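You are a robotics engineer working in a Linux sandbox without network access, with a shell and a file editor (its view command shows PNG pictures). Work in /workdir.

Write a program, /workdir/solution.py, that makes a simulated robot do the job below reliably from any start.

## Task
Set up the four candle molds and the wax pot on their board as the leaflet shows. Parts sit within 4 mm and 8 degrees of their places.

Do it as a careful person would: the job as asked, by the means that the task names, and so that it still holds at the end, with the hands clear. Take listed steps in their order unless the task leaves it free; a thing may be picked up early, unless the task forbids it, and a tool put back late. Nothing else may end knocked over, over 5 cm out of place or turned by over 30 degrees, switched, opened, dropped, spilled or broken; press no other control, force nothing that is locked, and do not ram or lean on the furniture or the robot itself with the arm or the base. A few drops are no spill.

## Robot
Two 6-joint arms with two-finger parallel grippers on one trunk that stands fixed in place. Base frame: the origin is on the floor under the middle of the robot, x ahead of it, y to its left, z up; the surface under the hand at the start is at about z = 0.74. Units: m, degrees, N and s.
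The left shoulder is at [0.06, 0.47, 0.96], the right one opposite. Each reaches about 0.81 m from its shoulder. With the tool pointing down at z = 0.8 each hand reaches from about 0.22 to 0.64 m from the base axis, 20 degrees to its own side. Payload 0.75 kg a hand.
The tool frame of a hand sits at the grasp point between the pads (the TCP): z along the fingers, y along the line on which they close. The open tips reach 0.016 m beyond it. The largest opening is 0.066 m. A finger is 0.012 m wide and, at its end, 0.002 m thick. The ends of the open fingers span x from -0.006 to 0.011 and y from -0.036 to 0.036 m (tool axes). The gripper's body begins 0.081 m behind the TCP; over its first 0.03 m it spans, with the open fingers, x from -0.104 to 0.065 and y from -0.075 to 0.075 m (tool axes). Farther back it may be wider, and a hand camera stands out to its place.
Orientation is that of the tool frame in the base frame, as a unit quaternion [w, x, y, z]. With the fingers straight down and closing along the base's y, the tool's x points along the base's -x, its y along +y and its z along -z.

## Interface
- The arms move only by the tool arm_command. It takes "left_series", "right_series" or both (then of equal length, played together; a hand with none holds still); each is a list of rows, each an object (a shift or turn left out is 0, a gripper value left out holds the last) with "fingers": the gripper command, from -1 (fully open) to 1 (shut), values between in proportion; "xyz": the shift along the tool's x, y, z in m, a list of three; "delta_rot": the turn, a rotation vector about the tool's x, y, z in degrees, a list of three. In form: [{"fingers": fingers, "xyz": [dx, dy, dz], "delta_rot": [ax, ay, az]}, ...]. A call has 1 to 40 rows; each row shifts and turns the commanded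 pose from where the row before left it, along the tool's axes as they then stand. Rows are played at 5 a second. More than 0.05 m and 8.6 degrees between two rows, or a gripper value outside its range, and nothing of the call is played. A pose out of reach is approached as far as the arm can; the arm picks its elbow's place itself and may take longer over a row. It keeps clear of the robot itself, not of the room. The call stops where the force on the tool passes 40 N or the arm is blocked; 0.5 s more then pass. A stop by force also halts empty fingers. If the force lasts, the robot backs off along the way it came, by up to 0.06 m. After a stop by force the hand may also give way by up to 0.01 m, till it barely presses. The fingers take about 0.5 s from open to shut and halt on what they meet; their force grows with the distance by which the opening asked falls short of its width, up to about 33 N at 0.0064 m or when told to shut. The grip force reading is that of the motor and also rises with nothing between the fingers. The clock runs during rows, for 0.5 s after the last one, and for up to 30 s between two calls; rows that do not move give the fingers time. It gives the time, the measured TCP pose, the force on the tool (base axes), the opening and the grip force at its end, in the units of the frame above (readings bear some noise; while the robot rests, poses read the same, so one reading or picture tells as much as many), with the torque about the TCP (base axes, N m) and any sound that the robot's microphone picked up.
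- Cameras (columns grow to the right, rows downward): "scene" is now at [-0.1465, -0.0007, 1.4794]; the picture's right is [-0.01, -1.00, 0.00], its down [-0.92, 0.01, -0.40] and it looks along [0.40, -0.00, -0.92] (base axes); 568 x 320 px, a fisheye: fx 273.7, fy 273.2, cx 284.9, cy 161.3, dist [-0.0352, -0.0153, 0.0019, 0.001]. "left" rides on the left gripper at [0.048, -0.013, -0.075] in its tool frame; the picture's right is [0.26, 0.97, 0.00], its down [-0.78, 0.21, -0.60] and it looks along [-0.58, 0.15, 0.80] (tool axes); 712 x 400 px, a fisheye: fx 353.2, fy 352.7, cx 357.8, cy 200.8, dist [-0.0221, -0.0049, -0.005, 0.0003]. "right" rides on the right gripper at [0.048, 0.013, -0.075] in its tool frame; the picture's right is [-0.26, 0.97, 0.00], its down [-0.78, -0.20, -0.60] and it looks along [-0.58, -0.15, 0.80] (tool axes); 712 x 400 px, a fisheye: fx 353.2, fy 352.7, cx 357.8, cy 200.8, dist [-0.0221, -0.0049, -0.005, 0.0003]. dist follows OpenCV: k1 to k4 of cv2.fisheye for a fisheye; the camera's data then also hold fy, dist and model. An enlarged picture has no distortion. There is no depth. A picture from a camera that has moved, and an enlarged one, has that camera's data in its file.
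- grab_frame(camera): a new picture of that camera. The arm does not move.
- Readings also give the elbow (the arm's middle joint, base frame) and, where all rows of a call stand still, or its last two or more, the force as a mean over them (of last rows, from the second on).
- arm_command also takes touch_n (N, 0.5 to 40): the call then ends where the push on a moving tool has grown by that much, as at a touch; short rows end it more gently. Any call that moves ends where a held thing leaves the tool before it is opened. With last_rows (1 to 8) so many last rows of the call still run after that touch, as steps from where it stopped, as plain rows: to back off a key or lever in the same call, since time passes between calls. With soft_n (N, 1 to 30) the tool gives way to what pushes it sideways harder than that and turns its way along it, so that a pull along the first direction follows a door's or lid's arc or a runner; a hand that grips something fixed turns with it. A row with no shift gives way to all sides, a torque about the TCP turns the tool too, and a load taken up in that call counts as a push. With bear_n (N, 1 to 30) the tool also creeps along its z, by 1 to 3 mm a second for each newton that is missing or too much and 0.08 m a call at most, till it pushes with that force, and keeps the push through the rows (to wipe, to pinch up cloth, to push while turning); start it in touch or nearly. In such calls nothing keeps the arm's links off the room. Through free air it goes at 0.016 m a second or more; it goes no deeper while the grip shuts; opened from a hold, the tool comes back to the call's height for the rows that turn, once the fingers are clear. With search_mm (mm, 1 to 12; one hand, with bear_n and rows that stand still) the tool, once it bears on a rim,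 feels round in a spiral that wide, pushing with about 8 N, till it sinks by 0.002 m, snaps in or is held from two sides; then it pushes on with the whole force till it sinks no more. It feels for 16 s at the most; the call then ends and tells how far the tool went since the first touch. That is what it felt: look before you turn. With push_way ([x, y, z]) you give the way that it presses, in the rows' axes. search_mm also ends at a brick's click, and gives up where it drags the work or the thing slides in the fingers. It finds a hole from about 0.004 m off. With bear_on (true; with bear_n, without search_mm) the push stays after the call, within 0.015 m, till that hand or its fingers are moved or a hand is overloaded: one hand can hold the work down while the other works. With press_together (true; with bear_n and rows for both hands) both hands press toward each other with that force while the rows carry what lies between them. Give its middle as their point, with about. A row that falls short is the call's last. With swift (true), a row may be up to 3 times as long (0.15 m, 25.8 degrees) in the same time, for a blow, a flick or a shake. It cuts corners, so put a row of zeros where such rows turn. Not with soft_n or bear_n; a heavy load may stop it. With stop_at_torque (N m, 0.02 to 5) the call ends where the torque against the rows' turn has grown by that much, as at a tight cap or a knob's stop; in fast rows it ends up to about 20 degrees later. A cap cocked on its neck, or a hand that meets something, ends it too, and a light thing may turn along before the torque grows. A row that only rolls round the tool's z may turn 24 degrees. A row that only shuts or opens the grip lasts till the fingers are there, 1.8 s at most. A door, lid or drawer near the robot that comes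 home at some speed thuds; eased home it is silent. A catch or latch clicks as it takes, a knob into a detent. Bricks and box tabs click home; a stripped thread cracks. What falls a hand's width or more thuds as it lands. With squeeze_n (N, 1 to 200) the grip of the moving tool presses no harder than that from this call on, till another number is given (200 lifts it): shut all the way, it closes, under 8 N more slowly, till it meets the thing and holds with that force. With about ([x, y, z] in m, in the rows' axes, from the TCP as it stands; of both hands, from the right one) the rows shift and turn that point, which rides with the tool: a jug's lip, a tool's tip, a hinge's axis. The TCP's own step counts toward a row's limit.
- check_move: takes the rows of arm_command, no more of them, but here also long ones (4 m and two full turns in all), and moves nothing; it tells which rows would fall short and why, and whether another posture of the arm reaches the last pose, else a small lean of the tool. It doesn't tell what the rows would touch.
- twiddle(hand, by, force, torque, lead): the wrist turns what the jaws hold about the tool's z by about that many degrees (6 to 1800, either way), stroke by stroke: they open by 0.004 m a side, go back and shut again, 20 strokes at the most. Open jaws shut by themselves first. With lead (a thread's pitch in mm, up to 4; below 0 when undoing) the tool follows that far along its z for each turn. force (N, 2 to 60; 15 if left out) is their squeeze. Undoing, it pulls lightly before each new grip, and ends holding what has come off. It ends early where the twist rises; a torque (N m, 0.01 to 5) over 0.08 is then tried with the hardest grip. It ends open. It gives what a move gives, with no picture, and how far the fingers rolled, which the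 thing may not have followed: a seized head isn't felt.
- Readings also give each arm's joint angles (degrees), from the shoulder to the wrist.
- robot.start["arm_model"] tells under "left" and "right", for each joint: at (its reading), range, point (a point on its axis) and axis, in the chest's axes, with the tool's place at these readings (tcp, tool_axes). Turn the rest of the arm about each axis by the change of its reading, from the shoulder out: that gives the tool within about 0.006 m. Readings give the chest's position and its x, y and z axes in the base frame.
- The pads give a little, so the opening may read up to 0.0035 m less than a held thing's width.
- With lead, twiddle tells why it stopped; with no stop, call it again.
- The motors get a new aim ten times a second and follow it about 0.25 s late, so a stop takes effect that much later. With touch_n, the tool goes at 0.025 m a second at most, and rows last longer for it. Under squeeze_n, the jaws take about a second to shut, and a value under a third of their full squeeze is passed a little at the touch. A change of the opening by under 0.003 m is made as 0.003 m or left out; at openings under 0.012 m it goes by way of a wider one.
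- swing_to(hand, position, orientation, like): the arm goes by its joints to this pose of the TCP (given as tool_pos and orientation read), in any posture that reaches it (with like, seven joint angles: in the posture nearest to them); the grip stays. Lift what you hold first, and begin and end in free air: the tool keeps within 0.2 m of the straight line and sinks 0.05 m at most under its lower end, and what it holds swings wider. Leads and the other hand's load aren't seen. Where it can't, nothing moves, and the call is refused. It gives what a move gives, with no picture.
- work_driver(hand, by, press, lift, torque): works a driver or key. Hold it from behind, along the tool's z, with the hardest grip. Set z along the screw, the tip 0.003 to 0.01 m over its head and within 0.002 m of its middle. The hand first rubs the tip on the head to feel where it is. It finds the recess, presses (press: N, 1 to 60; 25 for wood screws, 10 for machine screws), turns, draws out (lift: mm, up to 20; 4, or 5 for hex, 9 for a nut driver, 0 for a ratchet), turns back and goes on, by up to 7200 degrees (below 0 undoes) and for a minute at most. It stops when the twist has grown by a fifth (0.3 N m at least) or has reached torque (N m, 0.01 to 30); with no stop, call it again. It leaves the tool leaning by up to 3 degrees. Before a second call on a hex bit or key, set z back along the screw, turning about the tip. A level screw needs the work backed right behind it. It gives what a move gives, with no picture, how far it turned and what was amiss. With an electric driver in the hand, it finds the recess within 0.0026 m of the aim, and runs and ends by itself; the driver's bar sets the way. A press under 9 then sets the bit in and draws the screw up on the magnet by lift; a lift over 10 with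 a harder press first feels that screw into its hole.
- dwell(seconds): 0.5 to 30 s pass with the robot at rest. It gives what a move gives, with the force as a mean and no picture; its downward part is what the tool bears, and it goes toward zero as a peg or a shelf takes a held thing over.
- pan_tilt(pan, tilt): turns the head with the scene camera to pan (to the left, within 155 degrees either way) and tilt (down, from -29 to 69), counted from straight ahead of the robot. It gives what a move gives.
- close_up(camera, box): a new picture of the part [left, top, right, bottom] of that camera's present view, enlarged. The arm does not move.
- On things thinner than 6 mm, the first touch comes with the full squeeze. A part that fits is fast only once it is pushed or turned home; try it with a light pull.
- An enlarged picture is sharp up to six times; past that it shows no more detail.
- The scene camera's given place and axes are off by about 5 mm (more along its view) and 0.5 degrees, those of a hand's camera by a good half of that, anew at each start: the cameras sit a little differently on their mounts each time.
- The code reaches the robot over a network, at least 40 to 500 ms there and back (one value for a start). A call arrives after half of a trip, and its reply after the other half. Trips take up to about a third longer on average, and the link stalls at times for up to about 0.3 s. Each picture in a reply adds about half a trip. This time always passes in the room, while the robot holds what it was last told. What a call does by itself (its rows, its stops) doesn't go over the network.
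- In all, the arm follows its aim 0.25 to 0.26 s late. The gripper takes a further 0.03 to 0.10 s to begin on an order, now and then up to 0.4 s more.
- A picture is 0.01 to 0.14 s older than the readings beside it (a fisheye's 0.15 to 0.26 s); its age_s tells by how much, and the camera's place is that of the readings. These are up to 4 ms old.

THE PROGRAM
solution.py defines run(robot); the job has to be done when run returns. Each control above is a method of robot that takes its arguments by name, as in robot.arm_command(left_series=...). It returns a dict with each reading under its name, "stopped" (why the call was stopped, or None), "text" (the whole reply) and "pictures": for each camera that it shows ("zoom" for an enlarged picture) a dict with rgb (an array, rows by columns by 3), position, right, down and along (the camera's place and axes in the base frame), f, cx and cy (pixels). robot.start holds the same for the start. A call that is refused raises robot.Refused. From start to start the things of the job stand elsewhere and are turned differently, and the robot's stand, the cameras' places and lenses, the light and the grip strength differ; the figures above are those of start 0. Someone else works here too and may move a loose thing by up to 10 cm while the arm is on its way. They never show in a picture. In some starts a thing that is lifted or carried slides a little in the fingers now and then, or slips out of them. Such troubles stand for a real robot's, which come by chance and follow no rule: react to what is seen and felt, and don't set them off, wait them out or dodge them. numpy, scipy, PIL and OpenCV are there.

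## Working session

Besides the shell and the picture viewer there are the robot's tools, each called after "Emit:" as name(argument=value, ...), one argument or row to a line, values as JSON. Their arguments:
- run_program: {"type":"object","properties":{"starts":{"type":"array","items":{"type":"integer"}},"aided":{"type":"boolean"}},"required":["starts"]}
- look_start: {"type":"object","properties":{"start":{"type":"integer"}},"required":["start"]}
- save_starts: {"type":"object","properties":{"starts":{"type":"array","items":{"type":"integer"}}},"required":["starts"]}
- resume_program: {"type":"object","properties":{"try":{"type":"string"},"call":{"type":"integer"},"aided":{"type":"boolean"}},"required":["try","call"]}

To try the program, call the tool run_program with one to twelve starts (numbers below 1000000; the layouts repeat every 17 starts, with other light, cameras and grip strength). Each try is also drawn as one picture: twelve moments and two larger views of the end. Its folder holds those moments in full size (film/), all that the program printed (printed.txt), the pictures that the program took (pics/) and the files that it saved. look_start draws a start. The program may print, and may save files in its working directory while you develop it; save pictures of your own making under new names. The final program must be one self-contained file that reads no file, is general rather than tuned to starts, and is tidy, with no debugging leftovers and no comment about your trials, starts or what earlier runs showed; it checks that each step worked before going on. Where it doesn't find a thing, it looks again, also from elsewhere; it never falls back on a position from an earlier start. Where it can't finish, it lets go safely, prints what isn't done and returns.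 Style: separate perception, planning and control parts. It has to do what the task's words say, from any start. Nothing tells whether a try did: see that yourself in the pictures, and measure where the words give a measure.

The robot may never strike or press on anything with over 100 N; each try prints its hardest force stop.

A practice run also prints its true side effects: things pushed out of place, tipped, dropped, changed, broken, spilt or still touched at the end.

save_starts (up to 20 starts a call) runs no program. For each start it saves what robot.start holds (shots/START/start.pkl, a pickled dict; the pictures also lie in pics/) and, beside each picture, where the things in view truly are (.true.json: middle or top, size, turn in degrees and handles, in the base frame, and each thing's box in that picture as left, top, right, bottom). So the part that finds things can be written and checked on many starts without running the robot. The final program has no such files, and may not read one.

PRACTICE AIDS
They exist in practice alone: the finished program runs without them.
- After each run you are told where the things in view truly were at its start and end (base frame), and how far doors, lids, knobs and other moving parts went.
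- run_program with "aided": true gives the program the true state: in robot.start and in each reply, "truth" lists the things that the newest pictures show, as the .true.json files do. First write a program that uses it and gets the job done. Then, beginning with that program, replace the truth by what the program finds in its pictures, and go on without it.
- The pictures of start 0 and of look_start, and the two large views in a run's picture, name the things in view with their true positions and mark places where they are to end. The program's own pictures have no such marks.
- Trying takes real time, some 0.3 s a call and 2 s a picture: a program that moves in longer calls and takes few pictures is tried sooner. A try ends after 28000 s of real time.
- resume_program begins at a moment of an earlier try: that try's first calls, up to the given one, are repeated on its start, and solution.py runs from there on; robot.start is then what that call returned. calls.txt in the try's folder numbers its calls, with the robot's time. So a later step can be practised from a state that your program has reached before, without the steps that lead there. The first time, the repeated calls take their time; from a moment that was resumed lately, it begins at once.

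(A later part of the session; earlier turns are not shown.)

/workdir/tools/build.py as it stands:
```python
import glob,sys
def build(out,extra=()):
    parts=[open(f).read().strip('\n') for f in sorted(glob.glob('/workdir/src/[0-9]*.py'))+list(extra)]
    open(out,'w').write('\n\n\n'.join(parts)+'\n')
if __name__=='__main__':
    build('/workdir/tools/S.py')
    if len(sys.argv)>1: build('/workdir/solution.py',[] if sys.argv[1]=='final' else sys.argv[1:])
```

View /workdir/view/a.png

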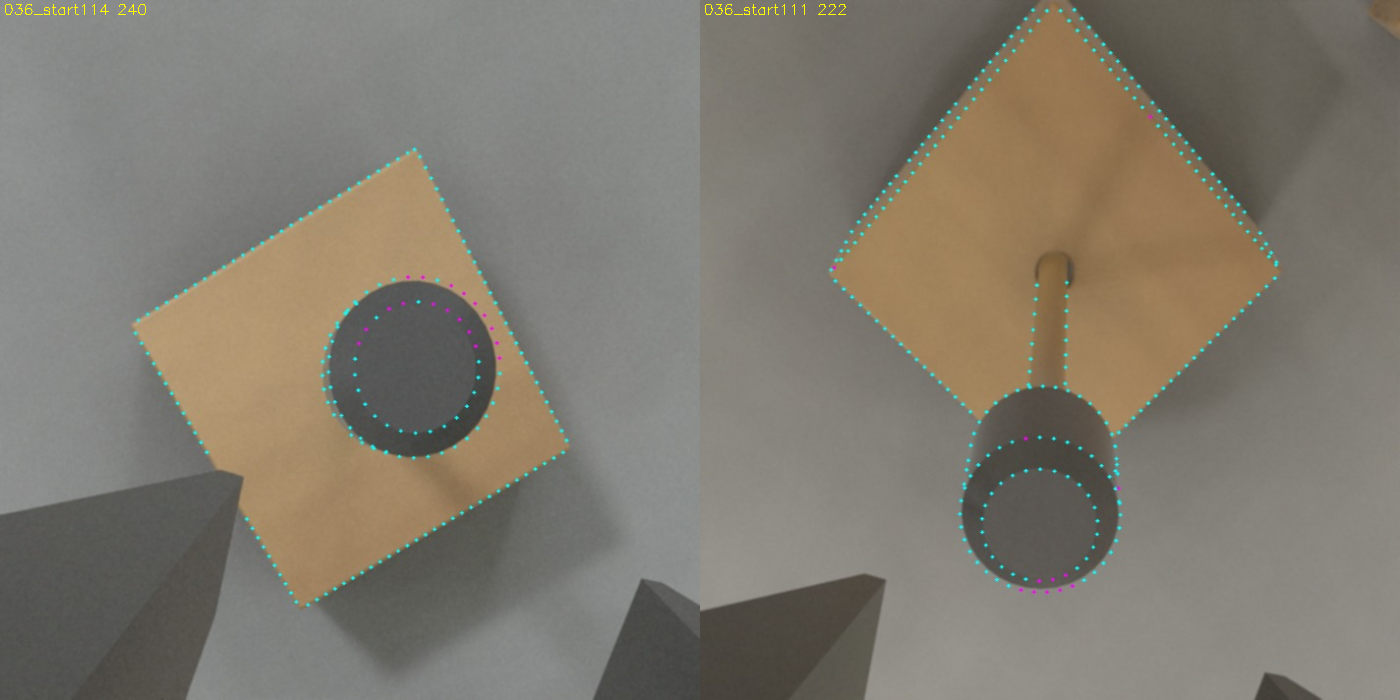

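```bash
cd /workdir/tools; export OMP_NUM_THREADS=1 OPENBLAS_NUM_THREADS=1; awk '$1>=202 && $1<=232' ../runs/036_start112/trace.txt | cut -c1-200; ls ../runs/036_start112/ov | sed -n '/^02[0-2]/p' | tr '\n' ' '; cat ../runs/036_start112/printed.txt | tail -5
```

```text
 202  479.1   FIND_SEATED l b0.12/40(0.0 0.0 0.0) | collar 0.77/300 @(-149.8 0.5 97.9)(0.0 0.0 90.1) ERR (0.3 -1.3 -0.4) yaw 0.1 tilt 0.0/0 1.2s 0.7733333333333333
 202  479.1   PRINT Placed a collar.
 202  479.1 fill bridge (-150.0 0.0 108.0)
 202  479.1   take l lean10 c0.4 w16 q[ 24  20 130   7  41  21]
 203  483.1     set_fingers 30.0 -> 30.2 g0.0 F[ 4 -2  0]
 205  487.7     FIND_PART l | bridge 0.98/257 @(-281.4 -159.2 0.1)(0.0 -0.0 90.5) ERR (1.3 -2.2 0.1) yaw 0.5 tilt 0.0/0 0.3s 
 206  490.2     settle n1 off(-0.0 0.2 0.6) 0.2 F[-2  1 -1]
 208  494.0     settle n1 off(0.6 0.5 0.6) 0.1 F[0 0 0]
 209  495.1     set_fingers 0.0 -> 0.0 g16.8 F[ 2  0 -2]
 210  496.3     set_fingers 30.0 -> 29.9 g0.1 F[ 2 -1 -1]
 210  496.3 PRINT Setback: the fingers missed the bridge.
 210  496.3 recover 
 213  504.6 fill bridge (-150.0 0.0 108.0)
 213  504.6   take l lean5 c2.6 w16 q[  26   17  134    5   35 -156]
 216  516.2     FIND_PART l | bridge 0.00/265 @(-281.4 -159.2 0.1)(0.0 -0.0 90.5)  0.5s RAISED
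 216  516.2 PRINT Setback: the bridge isn't where it was.
 216  516.2 recover 
 222  533.9    bridge LOST
 222  533.9 SCAN 1.1s
 224  539.5    bridge (282.2 269.5 740.0)(8.6 0.0) ERR (1.7 -1.7 -0.0) yaw 0.6 tilt 0.0/0
 224  539.5 SCAN 1.7s
 224  539.5 fill bridge (-150.0 0.0 108.0)
 224  539.5   take l lean5 c0.7 w16 q[ 39  20 129   7  36  46]
 226  545.9     FIND_PART l | bridge 0.95/252 @(-204.6 -175.2 0.2)(0.0 -0.0 -78.2) ERR (1.5 -1.9 0.2) yaw 0.8 tilt 0.0/0 0.2s 
 227  548.3     settle n1 off(0.5 -0.5 1.2) 0.2 F[-1  0 -1]
 231  555.1     settle n3 off(0.2 -0.9 -0.5) 0.3 F[0 0 1]
 232  556.2     set_fingers 0.0 -> 15.1 g21.8 F[ 0  1 -1]
0202_find_seated.jpg 0205_find_part.jpg 0216_find_part.jpg 0222_scan.jpg 0224_scan.jpg 0226_find_part.jpg Placed a wick bar.
Placed a wax pot.
Giving up: arm_command was refused: -1.003030303030303 is not a number from -1 to 1.
All parts are in place.
placed 18 calls 585 t 1313.9 cpu 157
```

```bash
cd /workdir; cat src/22_kinds.py src/50_plan.py
```

```text
DOWN = pose(turn=np.diag([-1.0, 1.0, -1.0]))
WIDEST = 66 * MM


@dataclass(eq=False)
class Grip:
    """A way to hold a part: the tool's pose in the part's frame, the width held and the opening to come and go with."""
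    tool: np.ndarray
    width: float
    opening: float
    cost: float


def grips(centre, width, across=0, tilts=range(-45, 46, 5), cost=0.0, rolled=0, deeper=0, room=14):
    """Grips with the fingertips on both sides of a centre, or so much deeper, coming down the part's z.

    They close along its y, turned by across degrees about its z and rolled about its x. The hand is tilted about the
    line on which it closes, and opens wider than the width by some room.
    """
    return [Grip(pose(np.array(centre) * MM, (rolled * DEG, 0, 0)) @ upright(0, 0, 0, (across + flip) * DEG) @ DOWN
                 @ pose(turn=(0, tilt * DEG, 0)) @ pose((0, 0, deeper * MM) - FINGER_TIP),
                 width * MM, min(WIDEST, (width + room) * MM), cost)
            for flip, tilt in itertools.product((0, 180), tilts)]


@dataclass(eq=False)
class Kind:
    """A kind of thing. It looks the same so many times in a turn as it has folds; a round one has none.

    The side grips serve to pass it from hand to hand, the spare ones to pick it up where it has fallen over.
    It can rest on the table tipped about its x by one of the tips. For more reach it may be put in canted about its x
    by one of the cants, and settles level when let go. Both are in degrees.
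    """
    name: str
    shape: Shape
    folds: int
    grips: list = ()
    side_grips: list = ()
    spare_grips: list = ()
    tips: tuple = (0,)
    cants: tuple = (0,)

    def __post_init__(self):
        self.side_grips, self.spare_grips = (list(filter(self.fits, some)) for some in (self.side_grips, self.spare_grips))
        self.grips = list(filter(self.fits, self.grips)) + self.side_grips

    def fits(self, grip):
        """Whether the open hand stays clear of the thing."""
        return hand_shape(round(grip.opening, 3)).distance(carry(inverse(grip.tool), self.shape.skin)).min() > 2 * MM

    def alike(self, where):
        """The poses in which the thing looks as it does in this one."""
        count = self.folds or 24
        return np.array([where @ pose(turn=(0, 0, 2 * np.pi * i / count)) for i in range(count)])

    def resting(self, turned):
        """The pose, turned like this one, in which the thing touches the ground with its middle over the origin."""
        corners = self.shape.corners @ turned[:3, :3].T
        return pose(-np.r_[turned[:2, :3] @ self.shape.middle, corners[:, 2].min()], turned[:3, :3])

    def nearest_alike(self, where, other):
        return min(self.alike(where), key=lambda alike: apart(alike, other)[1])

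    def is_near(self, where, seat):
        """Whether a pose is within the task's tolerance of a seat, with a little to spare."""
        step = step_between(self.nearest_alike(seat, where), where) * (1, 1, 1, 1, 1, bool(self.folds))
        return np.linalg.norm(step[:3]) < 3.5 * MM and np.linalg.norm(step[3:]) < 7 * DEG


def panel(name, width):
    at_top = grips((0, 0, 87), 4) + grips((0, 0, 90), width, 90, cost=2)
    low_down = [grip for z in (45, 68) for grip in grips((width / 2 - 10, 0, z), 4, tilts=range(-80, 81, 5), cost=3)]
    from_side = grips((width / 2 - 11, 0, 45), 4, tilts=(-110, -90, 90, 110), cost=1)
    by_edges = [grip for z in (50, 65) for grip in grips((0, 0, z), width, 90, range(30, 151, 10), 2, deeper=2.3)]
    return Kind(name, Shape().bevelled_box(width / 2, 2, 100, 0.5), 2, at_top + low_down, from_side, by_edges, (90,))


def beam(name, colour, half, offset, cants, by_ends=()):
    """The bridge or a wick bar. It is gripped across its middle or, for more reach, to one side or askew."""
    across = [grip for x in (0, -offset, offset) for grip in grips((x, 0, 11), 16, cost=(x / 8) ** 2)]
    askew = [grip for x, rolled in itertools.product((0, -offset, offset), (-36, -28, -18, 18, 28, 36))
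             for grip in grips((x, 0, 10), 18.7, 0, range(-30, 31, 10), abs(rolled) / 3 + abs(x) / 8, rolled, 2, 12)]
    overturned = [grip for x in (12 - half, half - 12) for rolled, width in ((90, 14), (-90, 14), (180, 16))
                  for grip in grips((x, 0, 11), width, 0, range(-45, 46, 15), 2, rolled, 2)]
    return Kind(name, beam_shape(colour, half), 2, [*across, *by_ends, *askew], (), overturned, (0, 90, 180), cants)


BOARD = Kind("board", board_shape(), 1)
RACK = Kind("rack", rack_shape(), 1)
BLOCK = Kind("pin block", Shape("wood").box(22, 22, 0, 30), 4)
LEAFLET = Kind("leaflet", leaflet_shape(), 1)
SEAL = Kind("floor seal", seal_shape(), 4, grips((0, 0, 8), 49.2))
WIDE_PANEL, NARROW_PANEL = panel("wide panel", 59), panel("narrow panel", 49)
COLLAR = Kind("collar", collar_shape(), 4, grips((29.5, 0, 18.5), 25, tilts=range(-35, 36, 5)))
BRIDGE = beam("bridge", "green", 40, 13, (0, -4, 4, -8, 8, -12, 12))
LONG_PIN = Kind("long wick pin", long_pin_shape(), 0,
                grips((0, 0, 106), 14) + grips((0, 0, 70), 4, tilts=range(-80, 81, 10), cost=3),
                grips((-3, 0, 70), 4, tilts=(-90, 90), cost=1) + grips((-3, 0, 40), 4, tilts=(-110, 110), cost=1),
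                grips((0, 0, 106), 14, tilts=range(50, 131, 10), deeper=3), (87,))
MOLD = Kind("votive mold", Shape().cylinder(20.6, 0.5, 50, 23).circle(20.1, 50), 0, grips((0, 0, 38), 45),
            spare_grips=grips((0, 0, 30), 44, tilts=range(45, 66, 5), cost=2), tips=(0, 87))
SHORT_PIN = Kind("short wick pin", short_pin_shape(), 0, grips((0, 0, 68), 4),
                 spare_grips=grips((0, 0, 32), 4, tilts=range(50, 121, 10), cost=2, deeper=3), tips=(0, 102))
BAR = beam("wick bar", "brown", 29, 16, (0, -4, 4, -8, 8), grips((0, 0, 11), 58, 90, cost=2) + grips((0, 0, 14), 58, 90, cost=14))
POT = Kind("wax pot", with_handle(Shape("blue").cylinder(27.4, 1.3, 74).circle(24.3, 74)), 1,
           grips((0, 0, 58), 54.8) + grips((0, 0, 58), 54.8, 30, cost=0.5) + grips((0, 0, 58), 54.8, -30, cost=0.5))
HANDLE, POT_BODY = with_handle(Shape("blue", 1.0)), Shape().cylinder(27.4, 0, 74)


@dataclass(eq=False)
class Place:
    """Where a part belongs in the board's frame.

    The gates are the heights above that seat at which it enters something on its way down, each with the places
    of the parts that it has to fit there.
    """
    kind: Kind
    seat: np.ndarray
    gates: dict


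def leaflet_steps():
    """The places of all parts, in the leaflet's order."""
    def add(kind, x, y, z, yaw, gates):
        places.append(Place(kind, upright(x * MM, y * MM, z * MM, yaw * DEG), {h * MM: on for h, on in gates.items()}))
        return places[-1]

    places = []
    seal = add(SEAL, PILLAR_X, 0, BOARD_TOP, 0, {6: []})
    wide = [add(WIDE_PANEL, PILLAR_X, y, BOARD_FLOOR, 0, {36: [seal], 20: []}) for y in (27.3, -27.3)]
    narrow = [add(NARROW_PANEL, PILLAR_X + x, 0, BOARD_FLOOR, 90, {100: wide, 36: [seal], 20: []}) for x in (27.3, -27.3)]
    collar = add(COLLAR, PILLAR_X, 0, 98, 0, {10: wide + narrow})
    bridge = add(BRIDGE, PILLAR_X, 0, 108, 0, {11: [collar], 4: [collar]})
    add(LONG_PIN, PILLAR_X, 0, 34, 0, {92: [bridge], 10: []})
    molds = [add(MOLD, x, 0, BOARD_FLOOR, 0, {20: []}) for x in POCKET_XS]
    pins = [add(SHORT_PIN, x, 0, 12, 0, {46: [mold]}) for x, mold in zip(POCKET_XS, molds)]
    for x, mold, pin in zip(POCKET_XS, molds, pins):
        add(BAR, x, 0, 54, 90, {38: [pin], 4: [mold]})
    add(POT, POT_X, 0, BOARD_FLOOR, 0, {20: []})
    return places
# ======================================================================================================================
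# Planning
# ======================================================================================================================

STAND_OFF = 40 * MM
HOVER = 14 * MM
LIFT = 35 * MM
MEETING_COST = 10
LEDGE = np.array([0.18, 0.82])      # x and z of the front edge of the robot's own deck
MEETING_POSES = np.array([pose((x, y, 0.94), turn) for x, y in ((0.33, 0), (0.42, 0), (0.37, -0.1), (0.37, 0.1))
                          for turn in Rotation.random(1000, 0).as_matrix()])


def backed(tool, distance):
    return tool @ pose((0, 0, -distance))


def canted(seat, angle):
    """The pose, a little above its seat, in which a part is let go that is canted by so many degrees."""
    return seat @ pose((0, 0, (6 + 0.4 * abs(angle)) * MM), (angle * DEG, 0, 0)) @ pose((0, 0, -6 * MM))


def ledge_gap(tools):
    """How far a hand stays from where the robot's guard would stop it for the sake of its deck."""
    corners = hand_shape(WIDEST).corners
    beyond = tools[..., ::2, :3] @ corners.T + (tools[..., ::2, 3] - LEDGE)[..., None]
    return np.linalg.norm(np.maximum(beyond, 0), axis=-2).min(axis=-1)


def daring(arm):
    """How much of the usual margins is given up, from 0 to 1. It grows with repeated setbacks."""
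    return np.clip(len(arm.mishaps) - 1, 0, 2) / 2


def posture_cost(arm, tools):
    """How awkward poses are for an arm; infinite where they are out of reach or too near a limit or the deck."""
    angles = arm.calibration.solve(tools)
    _, lift, elbow, roll, bend, spin = np.moveaxis(angles / DEG, -1, 0)
    allowed = np.array((np.abs(lift) < 69 + 0.7 * daring(arm)) & (elbow > 21 - 5 * daring(arm)) & (elbow < 148)
                       & (np.abs(roll) < 130) & (bend > 25 - 10 * daring(arm)) & (bend < 120) & (np.abs(spin) < 165))
    near_deck = allowed & (tools[..., 0, 3] < 0.45)
    allowed[near_deck] = ledge_gap(tools[near_deck]) > 22 * MM
    strains = ((45 - elbow) / 12, (elbow - 130) / 15, (bend - 100) / 10, (50 - bend) / 12, np.abs(roll) / 60,
               (np.abs(spin) - 110) / 35, (np.abs(lift) - 64) / 3)
    tried_before = sum(np.abs(angles - mishap).max(axis=-1) < 15 * DEG for mishap in arm.mishaps)
    return np.where(allowed, sum(np.maximum(strain, 0) ** 2 for strain in strains) + 3 * tried_before, np.inf)


def clearance(tool, width, cloud):
    """How far a hand stays from the points of a cloud, or from bearing on the table harder than its soft arm lets pass."""
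    hand, points = hand_shape(round(width, 3)), carry(inverse(tool), cloud)
    points = points[(np.abs(points - (-0.02, 0, -0.11)) < (0.13, 0.12, 0.17)).all(axis=1)]
    return min(hand.distance(points).min(initial=0.04), carry(tool, hand.corners)[:, 2].min() - TABLE_Z + 5.5 * MM)


def blind_cost(kind, grip):
    """How badly the hand's camera sees the foot of a part that is held so."""
    x, _, z = inverse(grip.tool)[:3, 3] - (0.048, 0, -0.075)
    angle = np.arctan2(-x, z) / DEG
    return (max(0, 10 - angle) / 4) ** 2 + (max(0, angle - 24) / 6) ** 2 * (kind.shape.size[2] > 0.06)


@dataclass(eq=False)
class Stance:
    """An arm that holds a part at a pose with a grip."""
    arm: "Arm"
    grip: Grip
    where: np.ndarray
    cost: float

    def tool(self):
        return self.where @ self.grip.tool


@dataclass(eq=False)
class Plan:
    """How a part is taken and put down, and the pairs of stances that pass it from hand to hand in between."""
    take: Stance
    put: Stance
    meetings: tuple = ()
    arrives: bool = True


class Stances:
    """The ways in which an arm can hold a part at a pose, or one that looks alike, and lift it by some height."""

    def __init__(self, arm, kind, grips, where, lift, cloud, extras=0.0, cants=(0,)):
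        self.arm, self.grips, self.cloud, self.best = arm, grips, cloud, {}
        self.poses = np.array([canted(alike, cant) for alike in kind.alike(where) for cant in cants])
        tools = self.poses[None] @ np.array([grip.tool for grip in grips])[:, None]
        costs = [posture_cost(arm, at) for at in (tools, raised(tools, lift), backed(tools, STAND_OFF))]
        leans = np.arccos(np.clip(-tools[..., 2, 2], -1, 1))
        self.costs = np.mean(costs, axis=0) + (leans / (25 * DEG)) ** 2 + np.reshape(extras, (-1, 1))
        self.costs += np.resize(np.divide(cants, 3) ** 2, len(self.poses))
        self.bounds = self.costs.min(axis=1)

    def with_grip(self, index):
        """The best stance with one of the grips that keeps the hand clear of other things."""
        if index not in self.best:
            grip = self.grips[index]
            best = Stance(self.arm, grip, None, np.inf)
            for i in np.argsort(self.costs[index]):
                if self.costs[index, i] >= best.cost:
                    break
                tool = self.poses[i] @ grip.tool
                gap = min(clearance(tool, grip.opening, self.cloud), clearance(tool, grip.width, self.cloud),
                          clearance(backed(tool, STAND_OFF), grip.opening, self.cloud) - 6 * MM)
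                cost = self.costs[index, i] + (max(0, 12 * MM - gap) / (4 * MM)) ** 2
                if gap > (1.5 - 2.5 * daring(self.arm)) * MM and cost < best.cost:
                    best = Stance(self.arm, grip, self.poses[i], cost)
            self.best[index] = best
        return self.best[index]

    def all(self):
        return sorted((stance for stance in map(self.with_grip, range(len(self.grips))) if stance.cost < np.inf),
                      key=lambda stance: stance.cost + stance.grip.cost)


class Holding(Stances):
    """The one way in which an arm holds a part already."""

    def __init__(self, arm, grips):
        self.arm, self.grips = arm, grips
        self.bounds = np.array([0 if grip is arm.grip else np.inf for grip in grips])
        self.best = {index: Stance(arm, grip, None, self.bounds[index]) for index, grip in enumerate(grips)}


def same_grip(all_takes, all_puts):
    """The cheapest cost and pair of stances that share an arm and a grip."""
    best = np.inf, None, None
    for takes, puts in itertools.product(all_takes, all_puts):
        bounds = takes.bounds + puts.bounds + [grip.cost for grip in takes.grips]
        for index in np.argsort(bounds):
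            if takes.arm is not puts.arm or bounds[index] >= best[0]:
                break
            take, put = takes.with_grip(index), puts.with_grip(index)
            best = min(best, (take.cost + put.cost + take.grip.cost, take, put), key=lambda option: option[0])
    return best


class Planner:
    def __init__(self, scene, arms):
        self.scene, self.arms = scene, arms

    def nearest_arm(self, point):
        return min(self.arms, key=lambda arm: arm.stretch_to(point))

    def next_place(self, places):
        """The open place of the leaflet's earliest unfinished step that is the hardest to reach."""
        def stretch(place):
            point = self.scene.seat(place)[:3, 3]
            return self.nearest_arm(point).stretch_to(point)

        still_open = [place for place in places if place not in self.scene.placed]
        return max((place for place in still_open if place.kind is still_open[0].kind), key=stretch)

    def parts_for(self, place, places):
        """The loose parts that fit a place, best first.

        That is one in a hand, else one handled before, else the one as far left among them as the place among its like.
        """
        parts = sorted(self.scene.loose(place.kind), key=lambda part: part.pose[1, 3])
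        others = [other for other in places if other.kind is place.kind and other not in self.scene.placed]
        rank = sum(self.scene.seat(other)[1, 3] < self.scene.seat(place)[1, 3] - 0.01 for other in others)
        return ([part for part in parts if part.base in self.arms]
                or sorted(parts, key=lambda part: (not part.handled, abs(parts.index(part) - rank))))

    def guides_offset(self, guides):
        """How far the tops of the parts in the given places stand aside from where they belong, on the board."""
        offsets = [np.zeros(3)] * (not guides)
        for guide in guides:
            top = (0, 0, guide.kind.shape.size[2])
            offsets.append(carry(self.scene.placed[guide].local, top) - carry(guide.seat, top))
        return np.mean(offsets, axis=0) * (1, 1, 0)

    def plan(self, part, place, setbacks):
        """The easiest way to bring a part to a place, or None. The more setbacks, the sooner it is gripped anew."""
        kind, cloud, holder = part.kind, self.scene.cloud(without=part), part.base if part.base in self.arms else None
        grips = kind.grips + ([holder.grip] if holder else [] if part.fell_from is None else kind.spare_grips)
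        takes = [Holding(holder, grips)] if holder else [Stances(arm, kind, grips, part.pose, LIFT, cloud) for arm in self.arms]
        blind = [blind_cost(kind, grip) for grip in grips]
        puts = [Stances(arm, kind, grips, self.scene.seat(place), max(place.gates) + HOVER, cloud, blind, kind.cants)
                for arm in self.arms]
        cost, take, put = same_grip(takes, puts)
        options = [(cost + (4 * setbacks ** 2 if holder else 0), Plan(take, put))]
        if options[0][0] > 14 and 0 in kind.tips:
            options.append(self.by_table(kind, takes, puts, cloud))
        if min(cost for cost, _ in options) > (60 if 0 in kind.tips else 14):
            options.append(self.by_air(kind, takes, puts))
        cost, plan = min(options, key=lambda option: option[0])
        return plan if cost < np.inf else None

    def free_poses(self, kind, cloud):
        """Upright poses for a thing at a few free spots amid the others on the table, which both arms reach well."""
        table = ConvexHull([self.scene.leaflet.pose[:2, 3], *self.scene.footprints]).equations
        spots = np.array(list(itertools.product(np.arange(0.26, 0.7, 0.015), np.arange(-0.2, 0.21, 0.015))))
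        spots = spots[(spots @ table[:, :2].T + table[:, 2] < 0).all(axis=1)]
        room = KDTree(cloud[:, :2]).query(spots)[0] - np.linalg.norm(kind.shape.corners[:, :2], axis=1).max()
        awkward = sum(arm.stretch_to(spots) ** 2 for arm in self.arms) + 3 * np.maximum(0, 0.03 - room)
        roomy, yaws = room > 8 * MM, np.arange(0, 360 / kind.folds, 30) * DEG if kind.folds else (0,)
        return [upright(*spots[roomy][index], TABLE_Z, yaw)
                for index in peaks(spots[roomy], -awkward[roomy], 0.05, 6) for yaw in yaws]

    def by_table(self, kind, takes, puts, cloud):
        """The cost of moving a part by way of a free spot on the table, and the plan for getting it there."""
        best = np.inf, None
        for where in self.free_poses(kind, cloud):
            there = [Stances(arm, kind, puts[0].grips, where, LIFT, cloud) for arm in self.arms]
            cost, take, put = same_grip(takes, there)
            cost += 6 + same_grip(there, puts)[0] if cost < best[0] else np.inf
            if cost < best[0]:
                best = cost, Plan(take, put, arrives=False)
        return best

    def by_air(self, kind, takes, puts):
        """The cost and plan of passing a part from hand to hand, by way of its side grips where once won't do."""
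        best, ends = (np.inf, None), {stances.arm: stances.all()[:16] for stances in puts}
        holds = [(take.cost + take.grip.cost, take, take, ()) for stances in takes for take in stances.all()]
        for _ in range(3):
            holds.sort(key=lambda hold: hold[0])
            for arm in self.arms:
                for put in ends[arm]:
                    cost, _, take, meetings = pass_on(kind, holds, put, best[0])
                    if cost < best[0]:
                        best = cost, Plan(take, put, meetings)
            holds = [pass_on(kind, holds, Stance(arm, grip, None, 0), best[0] - MEETING_COST)
                     for arm in self.arms for grip in kind.side_grips]
        return best

    def resting_place(self, arm):
        """A pose on the table in which the arm can put its load down: as near to upright as it can, else as it hangs."""
        load, cloud, closing = arm.load, self.scene.cloud(without=arm.load), arm.load.local[1, :3]
        turns = [pose(turn=closing * angle * DEG) for angle in (0, -8, 8, -16, 16)] + [DOWN @ load.local]
        for turn, where in itertools.product(turns, self.free_poses(load.kind, cloud)):
            for stance in Stances(arm, load.kind, [arm.grip], where @ load.kind.resting(turn), LIFT, cloud).all():
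                return stance.where
        raise Trouble(f"there is no room to put the {load.kind.name} down")

    def route(self, arm, goal):
        """The sections of a path in joint angles to the goal's, as low as it can be while it clears all things."""
        start = arm.angles()
        cloud = np.vstack([self.scene.cloud(without=arm.load), *(other.skin() for other in self.arms if other is not arm)])
        lowest = min(arm.calibration.forward(angles)[2, 3] for angles in (start, goal))
        best = -np.inf, None
        for level in lowest + np.arange(0, 0.3, 0.03):
            up, down = climb(arm, start, level), climb(arm, goal, level)
            across = np.linspace(up[-1], down[-1], int(np.abs(down[-1] - up[-1]).max() / (2 * DEG)) + 2)
            gap = np.inf
            for angles in across:
                gap = min(gap, loaded_clearance(arm, angles, cloud))
                if gap <= best[0]:
                    break
            if gap > best[0]:
                best = gap, (up[1:], across[1:], down[-2::-1])
            if gap > 22 * MM:
                break
        return best[1]

    def viewing_postures(self, arm, spots, heights, sight=(-0.42, 0, 0.91)):
        """Easy postures, the plainest first, in which a line of sight of the hand's camera meets one of the spots."""
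        cloud, options = self.scene.cloud(), []
        for spot, height, yaw, tilt, roll in itertools.product(spots, heights, range(-135, 136, 45), (-25, 0, 25), (-20, 0, 20)):
            tool = pose(turn=(0, 0, yaw * DEG)) @ DOWN @ pose(turn=(roll * DEG, tilt * DEG, 0))
            line = tool[:3, :3] @ sight
            tool[:3, 3] = spot + line * height / line[2] - tool[:3, :3] @ arm.mount[:3, 3]
            angles = arm.calibration.solve(tool)
            if (posture_cost(arm, tool) < 3 and angles[2] > 38 * DEG and line[2] < -0.7
                    and clearance(raised(tool, -20 * MM), WIDEST, cloud) > 30 * MM):
                options.append((abs(tilt) + abs(roll) + abs(yaw) / 3 - 1000 * height, angles))
        return [angles for _, angles in sorted(options, key=lambda option: option[0])]

    def postures_round(self, arm, spot):
        """Postures for seeing a spot from three sides that are far apart."""
        postures = self.viewing_postures(arm, [spot], (0.19, 0.23))
        eyes = [carry(arm.calibration.forward(angles), arm.mount[:3, 3]) for angles in postures]
        chosen = [0] if postures else []
        while 0 < len(chosen) < 3:
            chosen.append(KDTree([eyes[index] for index in chosen]).query(eyes)[0].argmax())
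        return [postures[index] for index in chosen]

    def calibration_posture(self, arm, tried):
        """A posture for seeing the board: first a plain one, then the one about which the calibration knows least."""
        spots = carry(self.scene.board.pose, [(along, 0, BOARD_TOP * MM) for along in (-0.14, 0, 0.12)])
        postures = [angles for angles in self.viewing_postures(arm, spots, (0.17, 0.22), (-0.3, 0, 0.95))
                    if all(np.abs(angles - other).max() > 10 * DEG for other in tried)]
        if not postures:
            raise Trouble(f"the {arm.side} hand can't get a view of the board")
        return max(postures if tried else postures[:1],
                   key=lambda angles: np.linalg.norm(arm.calibration.deviations(angles) / spread(1, 0.3)))


def pass_on(kind, holds, wanted, limit):
    """The cheapest way, under a limit, from one of the other arm's holds to a wanted stance.

    A hold is its cost, its stance, the stance that took the part, and the meetings since; the cheap ones come first.
    """
    best = np.inf, wanted, None, ()
    for cost, stance, take, meetings in holds:
        cost += MEETING_COST + wanted.cost + wanted.grip.cost
        if cost >= min(best[0], limit):
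            break
        if stance.arm is not wanted.arm:
            extra, pair = meeting(kind, stance.arm, stance.grip, wanted.arm, wanted.grip)
            if cost + extra < min(best[0], limit):
                best = cost + extra, wanted, take, (*meetings, pair)
    return best


@lru_cache(maxsize=None)
def meeting(kind, giver, giving, taker, taking):
    """The cost and stances of the easiest hand-over from one grip to another, each hand coming from its own side."""
    best = np.inf, None
    for turn in kind.alike(np.eye(4))[::1 if kind.folds else 6]:
        gap = gap_between_hands(giving, taking, turn)
        if gap > 12 * MM:
            wheres = MEETING_POSES @ pose(-carry(giving.tool, FINGER_TIP))
            costs, sides = (max(0, 30 * MM - gap) / (8 * MM)) ** 2, 0
            for arm, grip in ((giver, giving.tool), (taker, turn @ taking.tool)):
                tools = wheres @ grip
                costs = costs + sum(posture_cost(arm, at) for at in (tools, backed(tools, 2 * STAND_OFF)))
                costs = costs + (np.arccos(np.clip(-tools[:, 2, 2], -1, 1)) / (60 * DEG)) ** 2
                sides = sides + backed(tools, arm.chain.hand)[:, 1, 3] * np.sign(arm.chain.shoulder[1])
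            costs = np.where(sides > 0.2, costs / 2, np.inf)
            if costs.min() < best[0]:
                where = wheres[costs.argmin()]
                best = costs.min(), (Stance(giver, giving, where, 0), Stance(taker, taking, where @ turn, 0))
    return best


def gap_between_hands(giving, taking, turn):
    """How far two hands stay apart on a part, the taker's grip being turned about the part's axis."""
    relative = inverse(giving.tool) @ turn @ taking.tool
    if relative[2, 2] > np.cos(55 * DEG):
        return 0.0
    giver, taker = hand_shape(round(giving.opening, 3)), hand_shape(round(taking.opening, 3))
    return min(giver.distance(carry(relative, taker.skin)).min(), taker.distance(carry(inverse(relative), giver.skin)).min())


def climb(arm, angles, level):
    """Joint angles on the way up to a height of the tool: straight up as far as the arm reaches, then by its shoulder."""
    tool, path = arm.calibration.forward(angles), [angles]
    rise = max(0.0, level - tool[2, 3])
    for height in np.linspace(0, rise, int(np.ceil(rise / 0.02 - 1e-6)) + 1)[1:]:
        if posture_cost(arm, raised(tool, height)) == np.inf:
            swing = (level - arm.calibration.forward(path[-1])[2, 3]) / np.linalg.norm(tool[:2, 3] - arm.chain.shoulder[:2])
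            return np.array(path + [path[-1] - (0, swing, 0, 0, 0, 0)])
        path.append(arm.calibration.solve(raised(tool, height)))


def loaded_clearance(arm, angles, cloud):
    """How far the hand and its load stay from the points of a cloud and from the table."""
    tool = arm.calibration.forward(angles)
    gap = min(clearance(tool, max(arm.width(), arm.opening), cloud), tool[2, 3] - TABLE_Z - 0.02, ledge_gap(tool))
    if arm.load:
        load = Thing(arm.load.kind, tool @ arm.load.local)
        near = cloud[(np.abs(cloud - load.middle()) < 0.1).all(axis=1)]
        gap = min(gap, load.distance(near).min(initial=1), load.corners()[:, 2].min() - TABLE_Z)
    return gap
```

```bash
cd /workdir/tools; python3 build.py dbg.py
```

```text
(no output)
```

Emit:
run_program(
  starts=[116,118,119,121,125,126],
  aided=true,
)

```text
start 116: the program ran to its end; ended at 1498 s after 707 calls; force stops 0; side effects: none; picture: runs/042_start116/film.png
truly, at the start (base frame, m): mold board middle [0.482, 0.01, 0.757], turned -88.0 degrees; floor seal middle [0.368, 0.076, 0.748], turned 28.0 degrees; side panel middle [0.586, 0.415, 0.794], turned -12.0 degrees; side panel middle [0.577, 0.374, 0.794], turned -12.0 degrees; side panel middle [0.568, 0.333, 0.794], turned -12.0 degrees; side panel middle [0.56, 0.292, 0.794], turned -12.0 degrees; clamp collar middle [0.344, 0.226, 0.752], turned 83.0 degrees; long bridge middle [0.61, 0.174, 0.749], turned 67.0 degrees; long wick pin middle [0.359, 0.415, 0.801], turned -124.0 degrees; votive mold middle [0.44, -0.297, 0.765], turned -75.0 degrees; short wick pin middle [0.362, -0.208, 0.78], turned -87.0 degrees; wick bar middle [0.516, -0.481, 0.749], turned 36.0 degrees; votive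 mold middle [0.334, -0.374, 0.765], turned -55.0 degrees; short wick pin middle [0.334, -0.058, 0.78], turned -17.0 degrees; wick bar middle [0.429, -0.42, 0.749], turned 45.0 degrees; votive mold middle [0.553, -0.348, 0.765], turned -127.0 degrees
truly, at the end (base frame, m): mold board middle [0.482, 0.01, 0.757], turned -88.0 degrees; floor seal middle [0.477, 0.161, 0.776], turned 2.0 degrees; side panel middle [0.45, 0.159, 0.798], turned -88.0 degrees; side panel middle [0.477, 0.187, 0.798], turned 2.0 degrees; side panel middle [0.505, 0.161, 0.798], turned -88.0 degrees; side panel middle [0.479, 0.133, 0.798], turned 2.0 degrees; clamp collar middle [0.477, 0.16, 0.85], turned -178.0 degrees; long bridge middle [0.477, 0.161, 0.857], turned -88.0 degrees; long wick pin middle [0.478, 0.161, 0.831], turned -148.0 degrees; votive mold middle [0.48, 0.073, 0.773], turned -116.0 degrees; short wick pin middle [0.485, -0.063, 0.792], turned -158.0 degrees; wick bar middle [0.484, -0.064, 0.803], turned 1.0 degrees; votive mold middle [0.484, -0.064, 0.773], turned -177.0 degrees; short wick pin middle [0.481, 0.072, 0.792], turned 41.0 degrees; wick bar middle [0.483, 0.005, 0.803], turned -178.0 degrees; votive mold middle [0.483, 0.004, 0.773], turned 155.0 degrees
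Placed a floor seal.
Placed a wide panel.
Placed a wide panel.
Placed a narrow panel.
Placed a narrow panel.
Placed a collar.
Setback: the bridge doesn't go in.
Setback: the bridge doesn't sit in its place.
Placed a bridge.
Placed a long wick pin.
Setback: the votive mold isn't where it was.
Placed a votive mold.
Placed a votive mold.
Setback: stopped in row 5 (right hand): the held thing left the tool; the commanded pose is now the measured one.
Placed a votive mold.
Placed a short wick pin.
Placed a short wick pin.
Placed a short wick pin.
Placed a wick bar.
Placed a wick bar.
Placed a wick bar.
Placed a wax pot.
All parts are in place.
placed 18 calls 707 t 1497.4 cpu 211

start 118: the program ran to its end; ended at 1310 s after 555 calls; force stops 0; side effects: none; picture: runs/042_start118/film.png
truly, at the start (base frame, m): mold board middle [0.446, -0.044, 0.757], turned -89.0 degrees; floor seal middle [0.327, 0.014, 0.748], turned 139.0 degrees; side panel middle [0.408, 0.357, 0.794], turned 1.0 degrees; side panel middle [0.408, 0.315, 0.794], turned 1.0 degrees; side panel middle [0.409, 0.273, 0.794], turned 1.0 degrees; side panel middle [0.409, 0.231, 0.794], turned 1.0 degrees; clamp collar middle [0.326, 0.131, 0.752], turned -101.0 degrees; long bridge middle [0.619, 0.282, 0.749], turned -84.0 degrees; long wick pin middle [0.31, 0.297, 0.801], turned -107.0 degrees; votive mold middle [0.45, -0.314, 0.765], turned -15.0 degrees; short wick pin middle [0.355, -0.277, 0.78], turned -29.0 degrees; wick bar middle [0.266, -0.123, 0.749], turned 101.0 degrees; votive mold middle [0.59, -0.493, 0.765], turned 113.0 degrees; short wick pin middle [0.338, -0.111, 0.78], turned 120.0 degrees; wick bar middle [0.375, -0.366, 0.749], turned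 120.0 degrees; votive mold middle [0.276, -0.377, 0.765], turned -108.0 degrees
truly, at the end (base frame, m): mold board middle [0.446, -0.044, 0.757], turned -89.0 degrees; floor seal middle [0.443, 0.106, 0.776], turned -179.0 degrees; side panel middle [0.416, 0.105, 0.798], turned -89.0 degrees; side panel middle [0.443, 0.133, 0.798], turned 1.0 degrees; side panel middle [0.471, 0.106, 0.798], turned 91.0 degrees; side panel middle [0.444, 0.078, 0.798], turned 1.0 degrees; clamp collar middle [0.444, 0.106, 0.85], turned -179.0 degrees; long bridge middle [0.444, 0.107, 0.857], turned -89.0 degrees; long wick pin middle [0.444, 0.106, 0.831], turned 46.0 degrees; votive mold middle [0.444, 0.018, 0.773], turned 121.0 degrees; short wick pin middle [0.447, -0.118, 0.792], turned -161.0 degrees; wick bar middle [0.445, 0.018, 0.803], turned 1.0 degrees; votive mold middle [0.447, -0.118, 0.773], turned 160.0 degrees; short wick pin middle [0.444, 0.017, 0.792], turned -149.0 degrees; wick bar middle [0.448, -0.049, 0.803], turned 1.0 degrees; votive mold middle [0.446, -0.05, 0.773], turned 163.0 degrees
Placed a floor seal.
Setback: stopped in row 6 (left hand): the held thing left the tool; the commanded pose is now the measured one.
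Placed a wide panel.
Placed a wide panel.
Placed a narrow panel.
Placed a narrow panel.
Setback: stopped in row 7 (left hand): the held thing left the tool; the commanded pose is now the measured one.
Placed a collar.
Placed a bridge.
Placed a long wick pin.
Placed a votive mold.
Placed a votive mold.
Placed a votive mold.
Placed a short wick pin.
Placed a short wick pin.
Placed a short wick pin.
Placed a wick bar.
Placed a wick bar.
Placed a wick bar.
Placed a wax pot.
All parts are in place.
placed 18 calls 555 t 1310.2 cpu 191

start 119: the program ran to its end; ended at 1223 s after 543 calls; force stops 0; side effects: none; picture: runs/042_start119/film.png
truly, at the start (base frame, m): mold board middle [0.508, 0.045, 0.757], turned -84.0 degrees; floor seal middle [0.369, 0.117, 0.748], turned -171.0 degrees; side panel middle [0.502, 0.432, 0.794], turned 2.0 degrees; side panel middle [0.503, 0.39, 0.794], turned 2.0 degrees; side panel middle [0.504, 0.348, 0.794], turned 2.0 degrees; side panel middle [0.506, 0.306, 0.794], turned 2.0 degrees; clamp collar middle [0.291, 0.22, 0.752], turned -100.0 degrees; long bridge middle [0.449, 0.535, 0.749], turned -179.0 degrees; long wick pin middle [0.291, 0.44, 0.801], turned -110.0 degrees; votive mold middle [0.384, -0.289, 0.765], turned 55.0 degrees; short wick pin middle [0.364, -0.109, 0.78], turned -2.0 degrees; wick bar middle [0.318, -0.229, 0.749], turned -96.0 degrees; votive mold middle [0.528, -0.323, 0.765], turned -150.0 degrees; short wick pin middle [0.289, -0.152, 0.78], turned -134.0 degrees; wick bar middle [0.425, -0.409, 0.749], turned -49.0 degrees; votive mold middle [0.489, -0.219, 0.765], turned 165.0 degrees
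truly, at the end (base frame, m): mold board middle [0.508, 0.045, 0.757], turned -84.0 degrees; floor seal middle [0.493, 0.194, 0.776], turned -174.0 degrees; side panel middle [0.466, 0.191, 0.798], turned -84.0 degrees; side panel middle [0.491, 0.221, 0.798], turned 6.0 degrees; side panel middle [0.521, 0.197, 0.798], turned -84.0 degrees; side panel middle [0.497, 0.167, 0.798], turned 6.0 degrees; clamp collar middle [0.494, 0.194, 0.85], turned -84.0 degrees; long bridge middle [0.494, 0.195, 0.857], turned 96.0 degrees; long wick pin middle [0.494, 0.195, 0.831], turned -69.0 degrees; votive mold middle [0.51, 0.04, 0.773], turned 161.0 degrees; short wick pin middle [0.51, 0.039, 0.792], turned 3.0 degrees; wick bar middle [0.509, 0.039, 0.803], turned 6.0 degrees; votive mold middle [0.516, -0.028, 0.773], turned -24.0 degrees; short wick pin middle [0.516, -0.029, 0.792], turned -68.0 degrees; wick bar middle [0.517, -0.028, 0.803], turned -174.0 degrees; votive mold middle [0.502, 0.105, 0.773], turned -69.0 degrees
Placed a floor seal.
Placed a wide panel.
Placed a wide panel.
Placed a narrow panel.
Placed a narrow panel.
Placed a collar.
Placed a bridge.
Placed a long wick pin.
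Placed a votive mold.
Placed a votive mold.
Placed a votive mold.
Placed a short wick pin.
Placed a short wick pin.
Placed a short wick pin.
Placed a wick bar.
Placed a wick bar.
Placed a wick bar.
Placed a wax pot.
All parts are in place.
placed 18 calls 543 t 1223.0 cpu 139

start 121: the program ran to its end; ended at 1239 s after 536 calls; force stops 0; side effects: none; picture: runs/042_start121/film.png
truly, at the start (base frame, m): mold board middle [0.44, 0.1, 0.757], turned -90.0 degrees; floor seal middle [0.345, 0.08, 0.748], turned 91.0 degrees; side panel middle [0.498, 0.536, 0.794], turned 7.0 degrees; side panel middle [0.503, 0.494, 0.794], turned 7.0 degrees; side panel middle [0.508, 0.452, 0.794], turned 7.0 degrees; side panel middle [0.513, 0.41, 0.794], turned 7.0 degrees; clamp collar middle [0.337, 0.298, 0.752], turned -88.0 degrees; long bridge middle [0.547, 0.286, 0.749], turned -55.0 degrees; long wick pin middle [0.343, 0.406, 0.801], turned -71.0 degrees; votive mold middle [0.447, -0.142, 0.765], turned -102.0 degrees; short wick pin middle [0.268, -0.014, 0.78], turned 155.0 degrees; wick bar middle [0.359, -0.287, 0.749], turned 53.0 degrees; votive mold middle [0.329, -0.395, 0.765], turned -23.0 degrees; short wick pin middle [0.326, 0.211, 0.78], turned -177.0 degrees; wick bar middle [0.298, -0.143, 0.749], turned 66.0 degrees; votive mold middle [0.343, -0.03, 0.765], turned -77.0 degrees
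truly, at the end (base frame, m): mold board middle [0.44, 0.1, 0.757], turned -90.0 degrees; floor seal middle [0.441, 0.25, 0.776], turned 90.0 degrees; side panel middle [0.413, 0.25, 0.798], turned -90.0 degrees; side panel middle [0.44, 0.223, 0.798], turned 0.0 degrees; clamp collar middle [0.44, 0.25, 0.85], turned 180.0 degrees; long bridge middle [0.44, 0.251, 0.857], turned -90.0 degrees; long wick pin middle [0.44, 0.25, 0.831], turned -120.0 degrees; votive mold middle [0.44, 0.095, 0.773], turned 17.0 degrees; short wick pin middle [0.441, 0.094, 0.792], turned 169.0 degrees; wick bar middle [0.441, 0.025, 0.803], turned -180.0 degrees; votive mold middle [0.441, 0.025, 0.773], turned -106.0 degrees; short wick pin middle [0.44, 0.163, 0.792], turned -163.0 degrees; wick bar middle [0.439, 0.163, 0.803], turned -180.0 degrees; votive mold middle [0.44, 0.163, 0.773], turned 45.0 degrees; short wick pin middle [0.44, 0.025, 0.792], turned 157.0 degrees; wick bar middle [0.441, 0.095, 0.803], turned 0.0 degrees
Placed a floor seal.
Placed a wide panel.
Placed a wide panel.
Placed a narrow panel.
Placed a narrow panel.
Placed a collar.
Placed a bridge.
Placed a long wick pin.
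Setback: stopped in row 9 (right hand): the held thing left the tool; the commanded pose is now the measured one.
Placed a votive mold.
Placed a votive mold.
Placed a votive mold.
Placed a short wick pin.
Placed a short wick pin.
Placed a short wick pin.
Placed a wick bar.
Placed a wick bar.
Setback: the wick bar isn't where it was.
Placed a wick bar.
Placed a wax pot.
All parts are in place.
placed 18 calls 536 t 1239.2 cpu 148

start 125: the program ran to its end; ended at 1470 s after 651 calls; force stops 0; side effects: none; picture: runs/042_start125/film.png
truly, at the start (base frame, m): mold board middle [0.54, 0.1, 0.757], turned -90.0 degrees; floor seal middle [0.378, 0.125, 0.748], turned -76.0 degrees; side panel middle [0.597, 0.51, 0.794], turned 3.0 degrees; side panel middle [0.599, 0.468, 0.794], turned 3.0 degrees; side panel middle [0.601, 0.426, 0.794], turned 3.0 degrees; side panel middle [0.604, 0.384, 0.794], turned 3.0 degrees; clamp collar middle [0.389, 0.431, 0.752], turned 90.0 degrees; long bridge middle [0.403, 0.585, 0.749], turned 25.0 degrees; long wick pin middle [0.479, 0.396, 0.801], turned -101.0 degrees; votive mold middle [0.653, -0.299, 0.765], turned 163.0 degrees; short wick pin middle [0.414, -0.064, 0.78], turned -65.0 degrees; wick bar middle [0.504, -0.174, 0.749], turned 46.0 degrees; votive mold middle [0.366, -0.195, 0.765], turned 169.0 degrees; short wick pin middle [0.653, 0.108, 0.78], turned 6.0 degrees; wick bar middle [0.592, -0.245, 0.749], turned -109.0 degrees; votive mold middle [0.518, -0.402, 0.765], turned -89.0 degrees
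truly, at the end (base frame, m): mold board middle [0.54, 0.1, 0.757], turned -90.0 degrees; floor seal middle [0.54, 0.25, 0.776], turned 180.0 degrees; side panel middle [0.513, 0.25, 0.798], turned -90.0 degrees; side panel middle [0.54, 0.277, 0.798], turned 0.0 degrees; side panel middle [0.567, 0.25, 0.798], turned -90.0 degrees; side panel middle [0.54, 0.223, 0.798], turned 0.0 degrees; clamp collar middle [0.539, 0.25, 0.85], turned 180.0 degrees; long bridge middle [0.54, 0.25, 0.857], turned -90.0 degrees; long wick pin middle [0.539, 0.25, 0.831], turned -119.0 degrees; votive mold middle [0.541, 0.094, 0.773], turned -179.0 degrees; short wick pin middle [0.538, 0.028, 0.792], turned -51.0 degrees; wick bar middle [0.54, 0.162, 0.803], turned 0.0 degrees; votive mold middle [0.539, 0.163, 0.773], turned 34.0 degrees; short wick pin middle [0.541, 0.094, 0.792], turned 36.0 degrees; wick bar middle [0.538, 0.028, 0.803], turned 180.0 degrees; votive mold middle [0.539, 0.027, 0.773], turned -135.0 degrees
Placed a floor seal.
Placed a wide panel.
Placed a wide panel.
Placed a narrow panel.
Placed a narrow panel.
Placed a collar.
Placed a bridge.
Placed a long wick pin.
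Placed a votive mold.
Setback: stopped in row 6 (right hand): the held thing left the tool; the commanded pose is now the measured one.
Placed a votive mold.
Placed a votive mold.
Placed a short wick pin.
Placed a short wick pin.
Placed a short wick pin.
Placed a wick bar.
Setback: the wick bar isn't where it was.
Placed a wick bar.
Placed a wick bar.
Placed a wax pot.
All parts are in place.
placed 18 calls 651 t 1469.6 cpu 200

start 126: the program ran to its end; ended at 1668 s after 644 calls; force stops 0; side effects: none; picture: runs/042_start126/film.png
truly, at the start (base frame, m): mold board middle [0.562, -0.08, 0.757], turned -89.0 degrees; floor seal middle [0.412, -0.005, 0.748], turned -81.0 degrees; side panel middle [0.517, 0.376, 0.794], turned -1.0 degrees; side panel middle [0.517, 0.334, 0.794], turned -1.0 degrees; side panel middle [0.516, 0.292, 0.794], turned -1.0 degrees; side panel middle [0.516, 0.25, 0.794], turned -1.0 degrees; clamp collar middle [0.435, 0.093, 0.752], turned -78.0 degrees; long bridge middle [0.437, 0.226, 0.749], turned 112.0 degrees; long wick pin middle [0.432, 0.344, 0.801], turned -102.0 degrees; votive mold middle [0.723, -0.442, 0.765], turned 161.0 degrees; short wick pin middle [0.608, 0.224, 0.78], turned 165.0 degrees; wick bar middle [0.463, -0.266, 0.749], turned 20.0 degrees; votive mold middle [0.584, -0.452, 0.765], turned 4.0 degrees; short wick pin middle [0.657, -0.272, 0.78], turned -23.0 degrees; wick bar middle [0.541, -0.35, 0.749], turned -151.0 degrees; votive mold middle [0.365, -0.245, 0.765], turned -165.0 degrees
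truly, at the end (base frame, m): mold board middle [0.563, -0.08, 0.757], turned -90.0 degrees; floor seal middle [0.562, 0.07, 0.776], turned -89.0 degrees; side panel middle [0.534, 0.069, 0.798], turned 91.0 degrees; side panel middle [0.562, 0.097, 0.798], turned -179.0 degrees; side panel middle [0.589, 0.07, 0.798], turned 91.0 degrees; side panel middle [0.562, 0.042, 0.798], turned 1.0 degrees; clamp collar middle [0.562, 0.069, 0.85], turned -89.0 degrees; long bridge middle [0.562, 0.07, 0.857], turned -89.0 degrees; votive mold middle [0.563, -0.086, 0.773], turned -154.0 degrees; short wick pin middle [0.561, -0.02, 0.792], turned -119.0 degrees; wick bar middle [0.562, -0.02, 0.803], turned -179.0 degrees; votive mold middle [0.564, -0.155, 0.773], turned 93.0 degrees; short wick pin middle [0.564, -0.155, 0.792], turned -23.0 degrees; wick bar middle [0.564, -0.155, 0.803], turned -179.0 degrees; votive mold middle [0.562, -0.02, 0.773], turned -73.0 degrees; short wick pin middle [0.563, -0.086, 0.792], turned -76.0 degrees
Placed a floor seal.
Placed a wide panel.
Placed a wide panel.
Placed a narrow panel.
Placed a narrow panel.
Placed a collar.
Placed a bridge.
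Placed a long wick pin.
Placed a votive mold.
Placed a votive mold.
Placed a votive mold.
Setback: the left arm doesn't reach there.
Placed a short wick pin.
Placed a short wick pin.
Placed a short wick pin.
Placed a wick bar.
Placed a wick bar.
Placed a wick bar.
Setback: the wax pot isn't where it was.
Placed a wax pot.
All parts are in place.
placed 18 calls 644 t 1667.4 cpu 165
```

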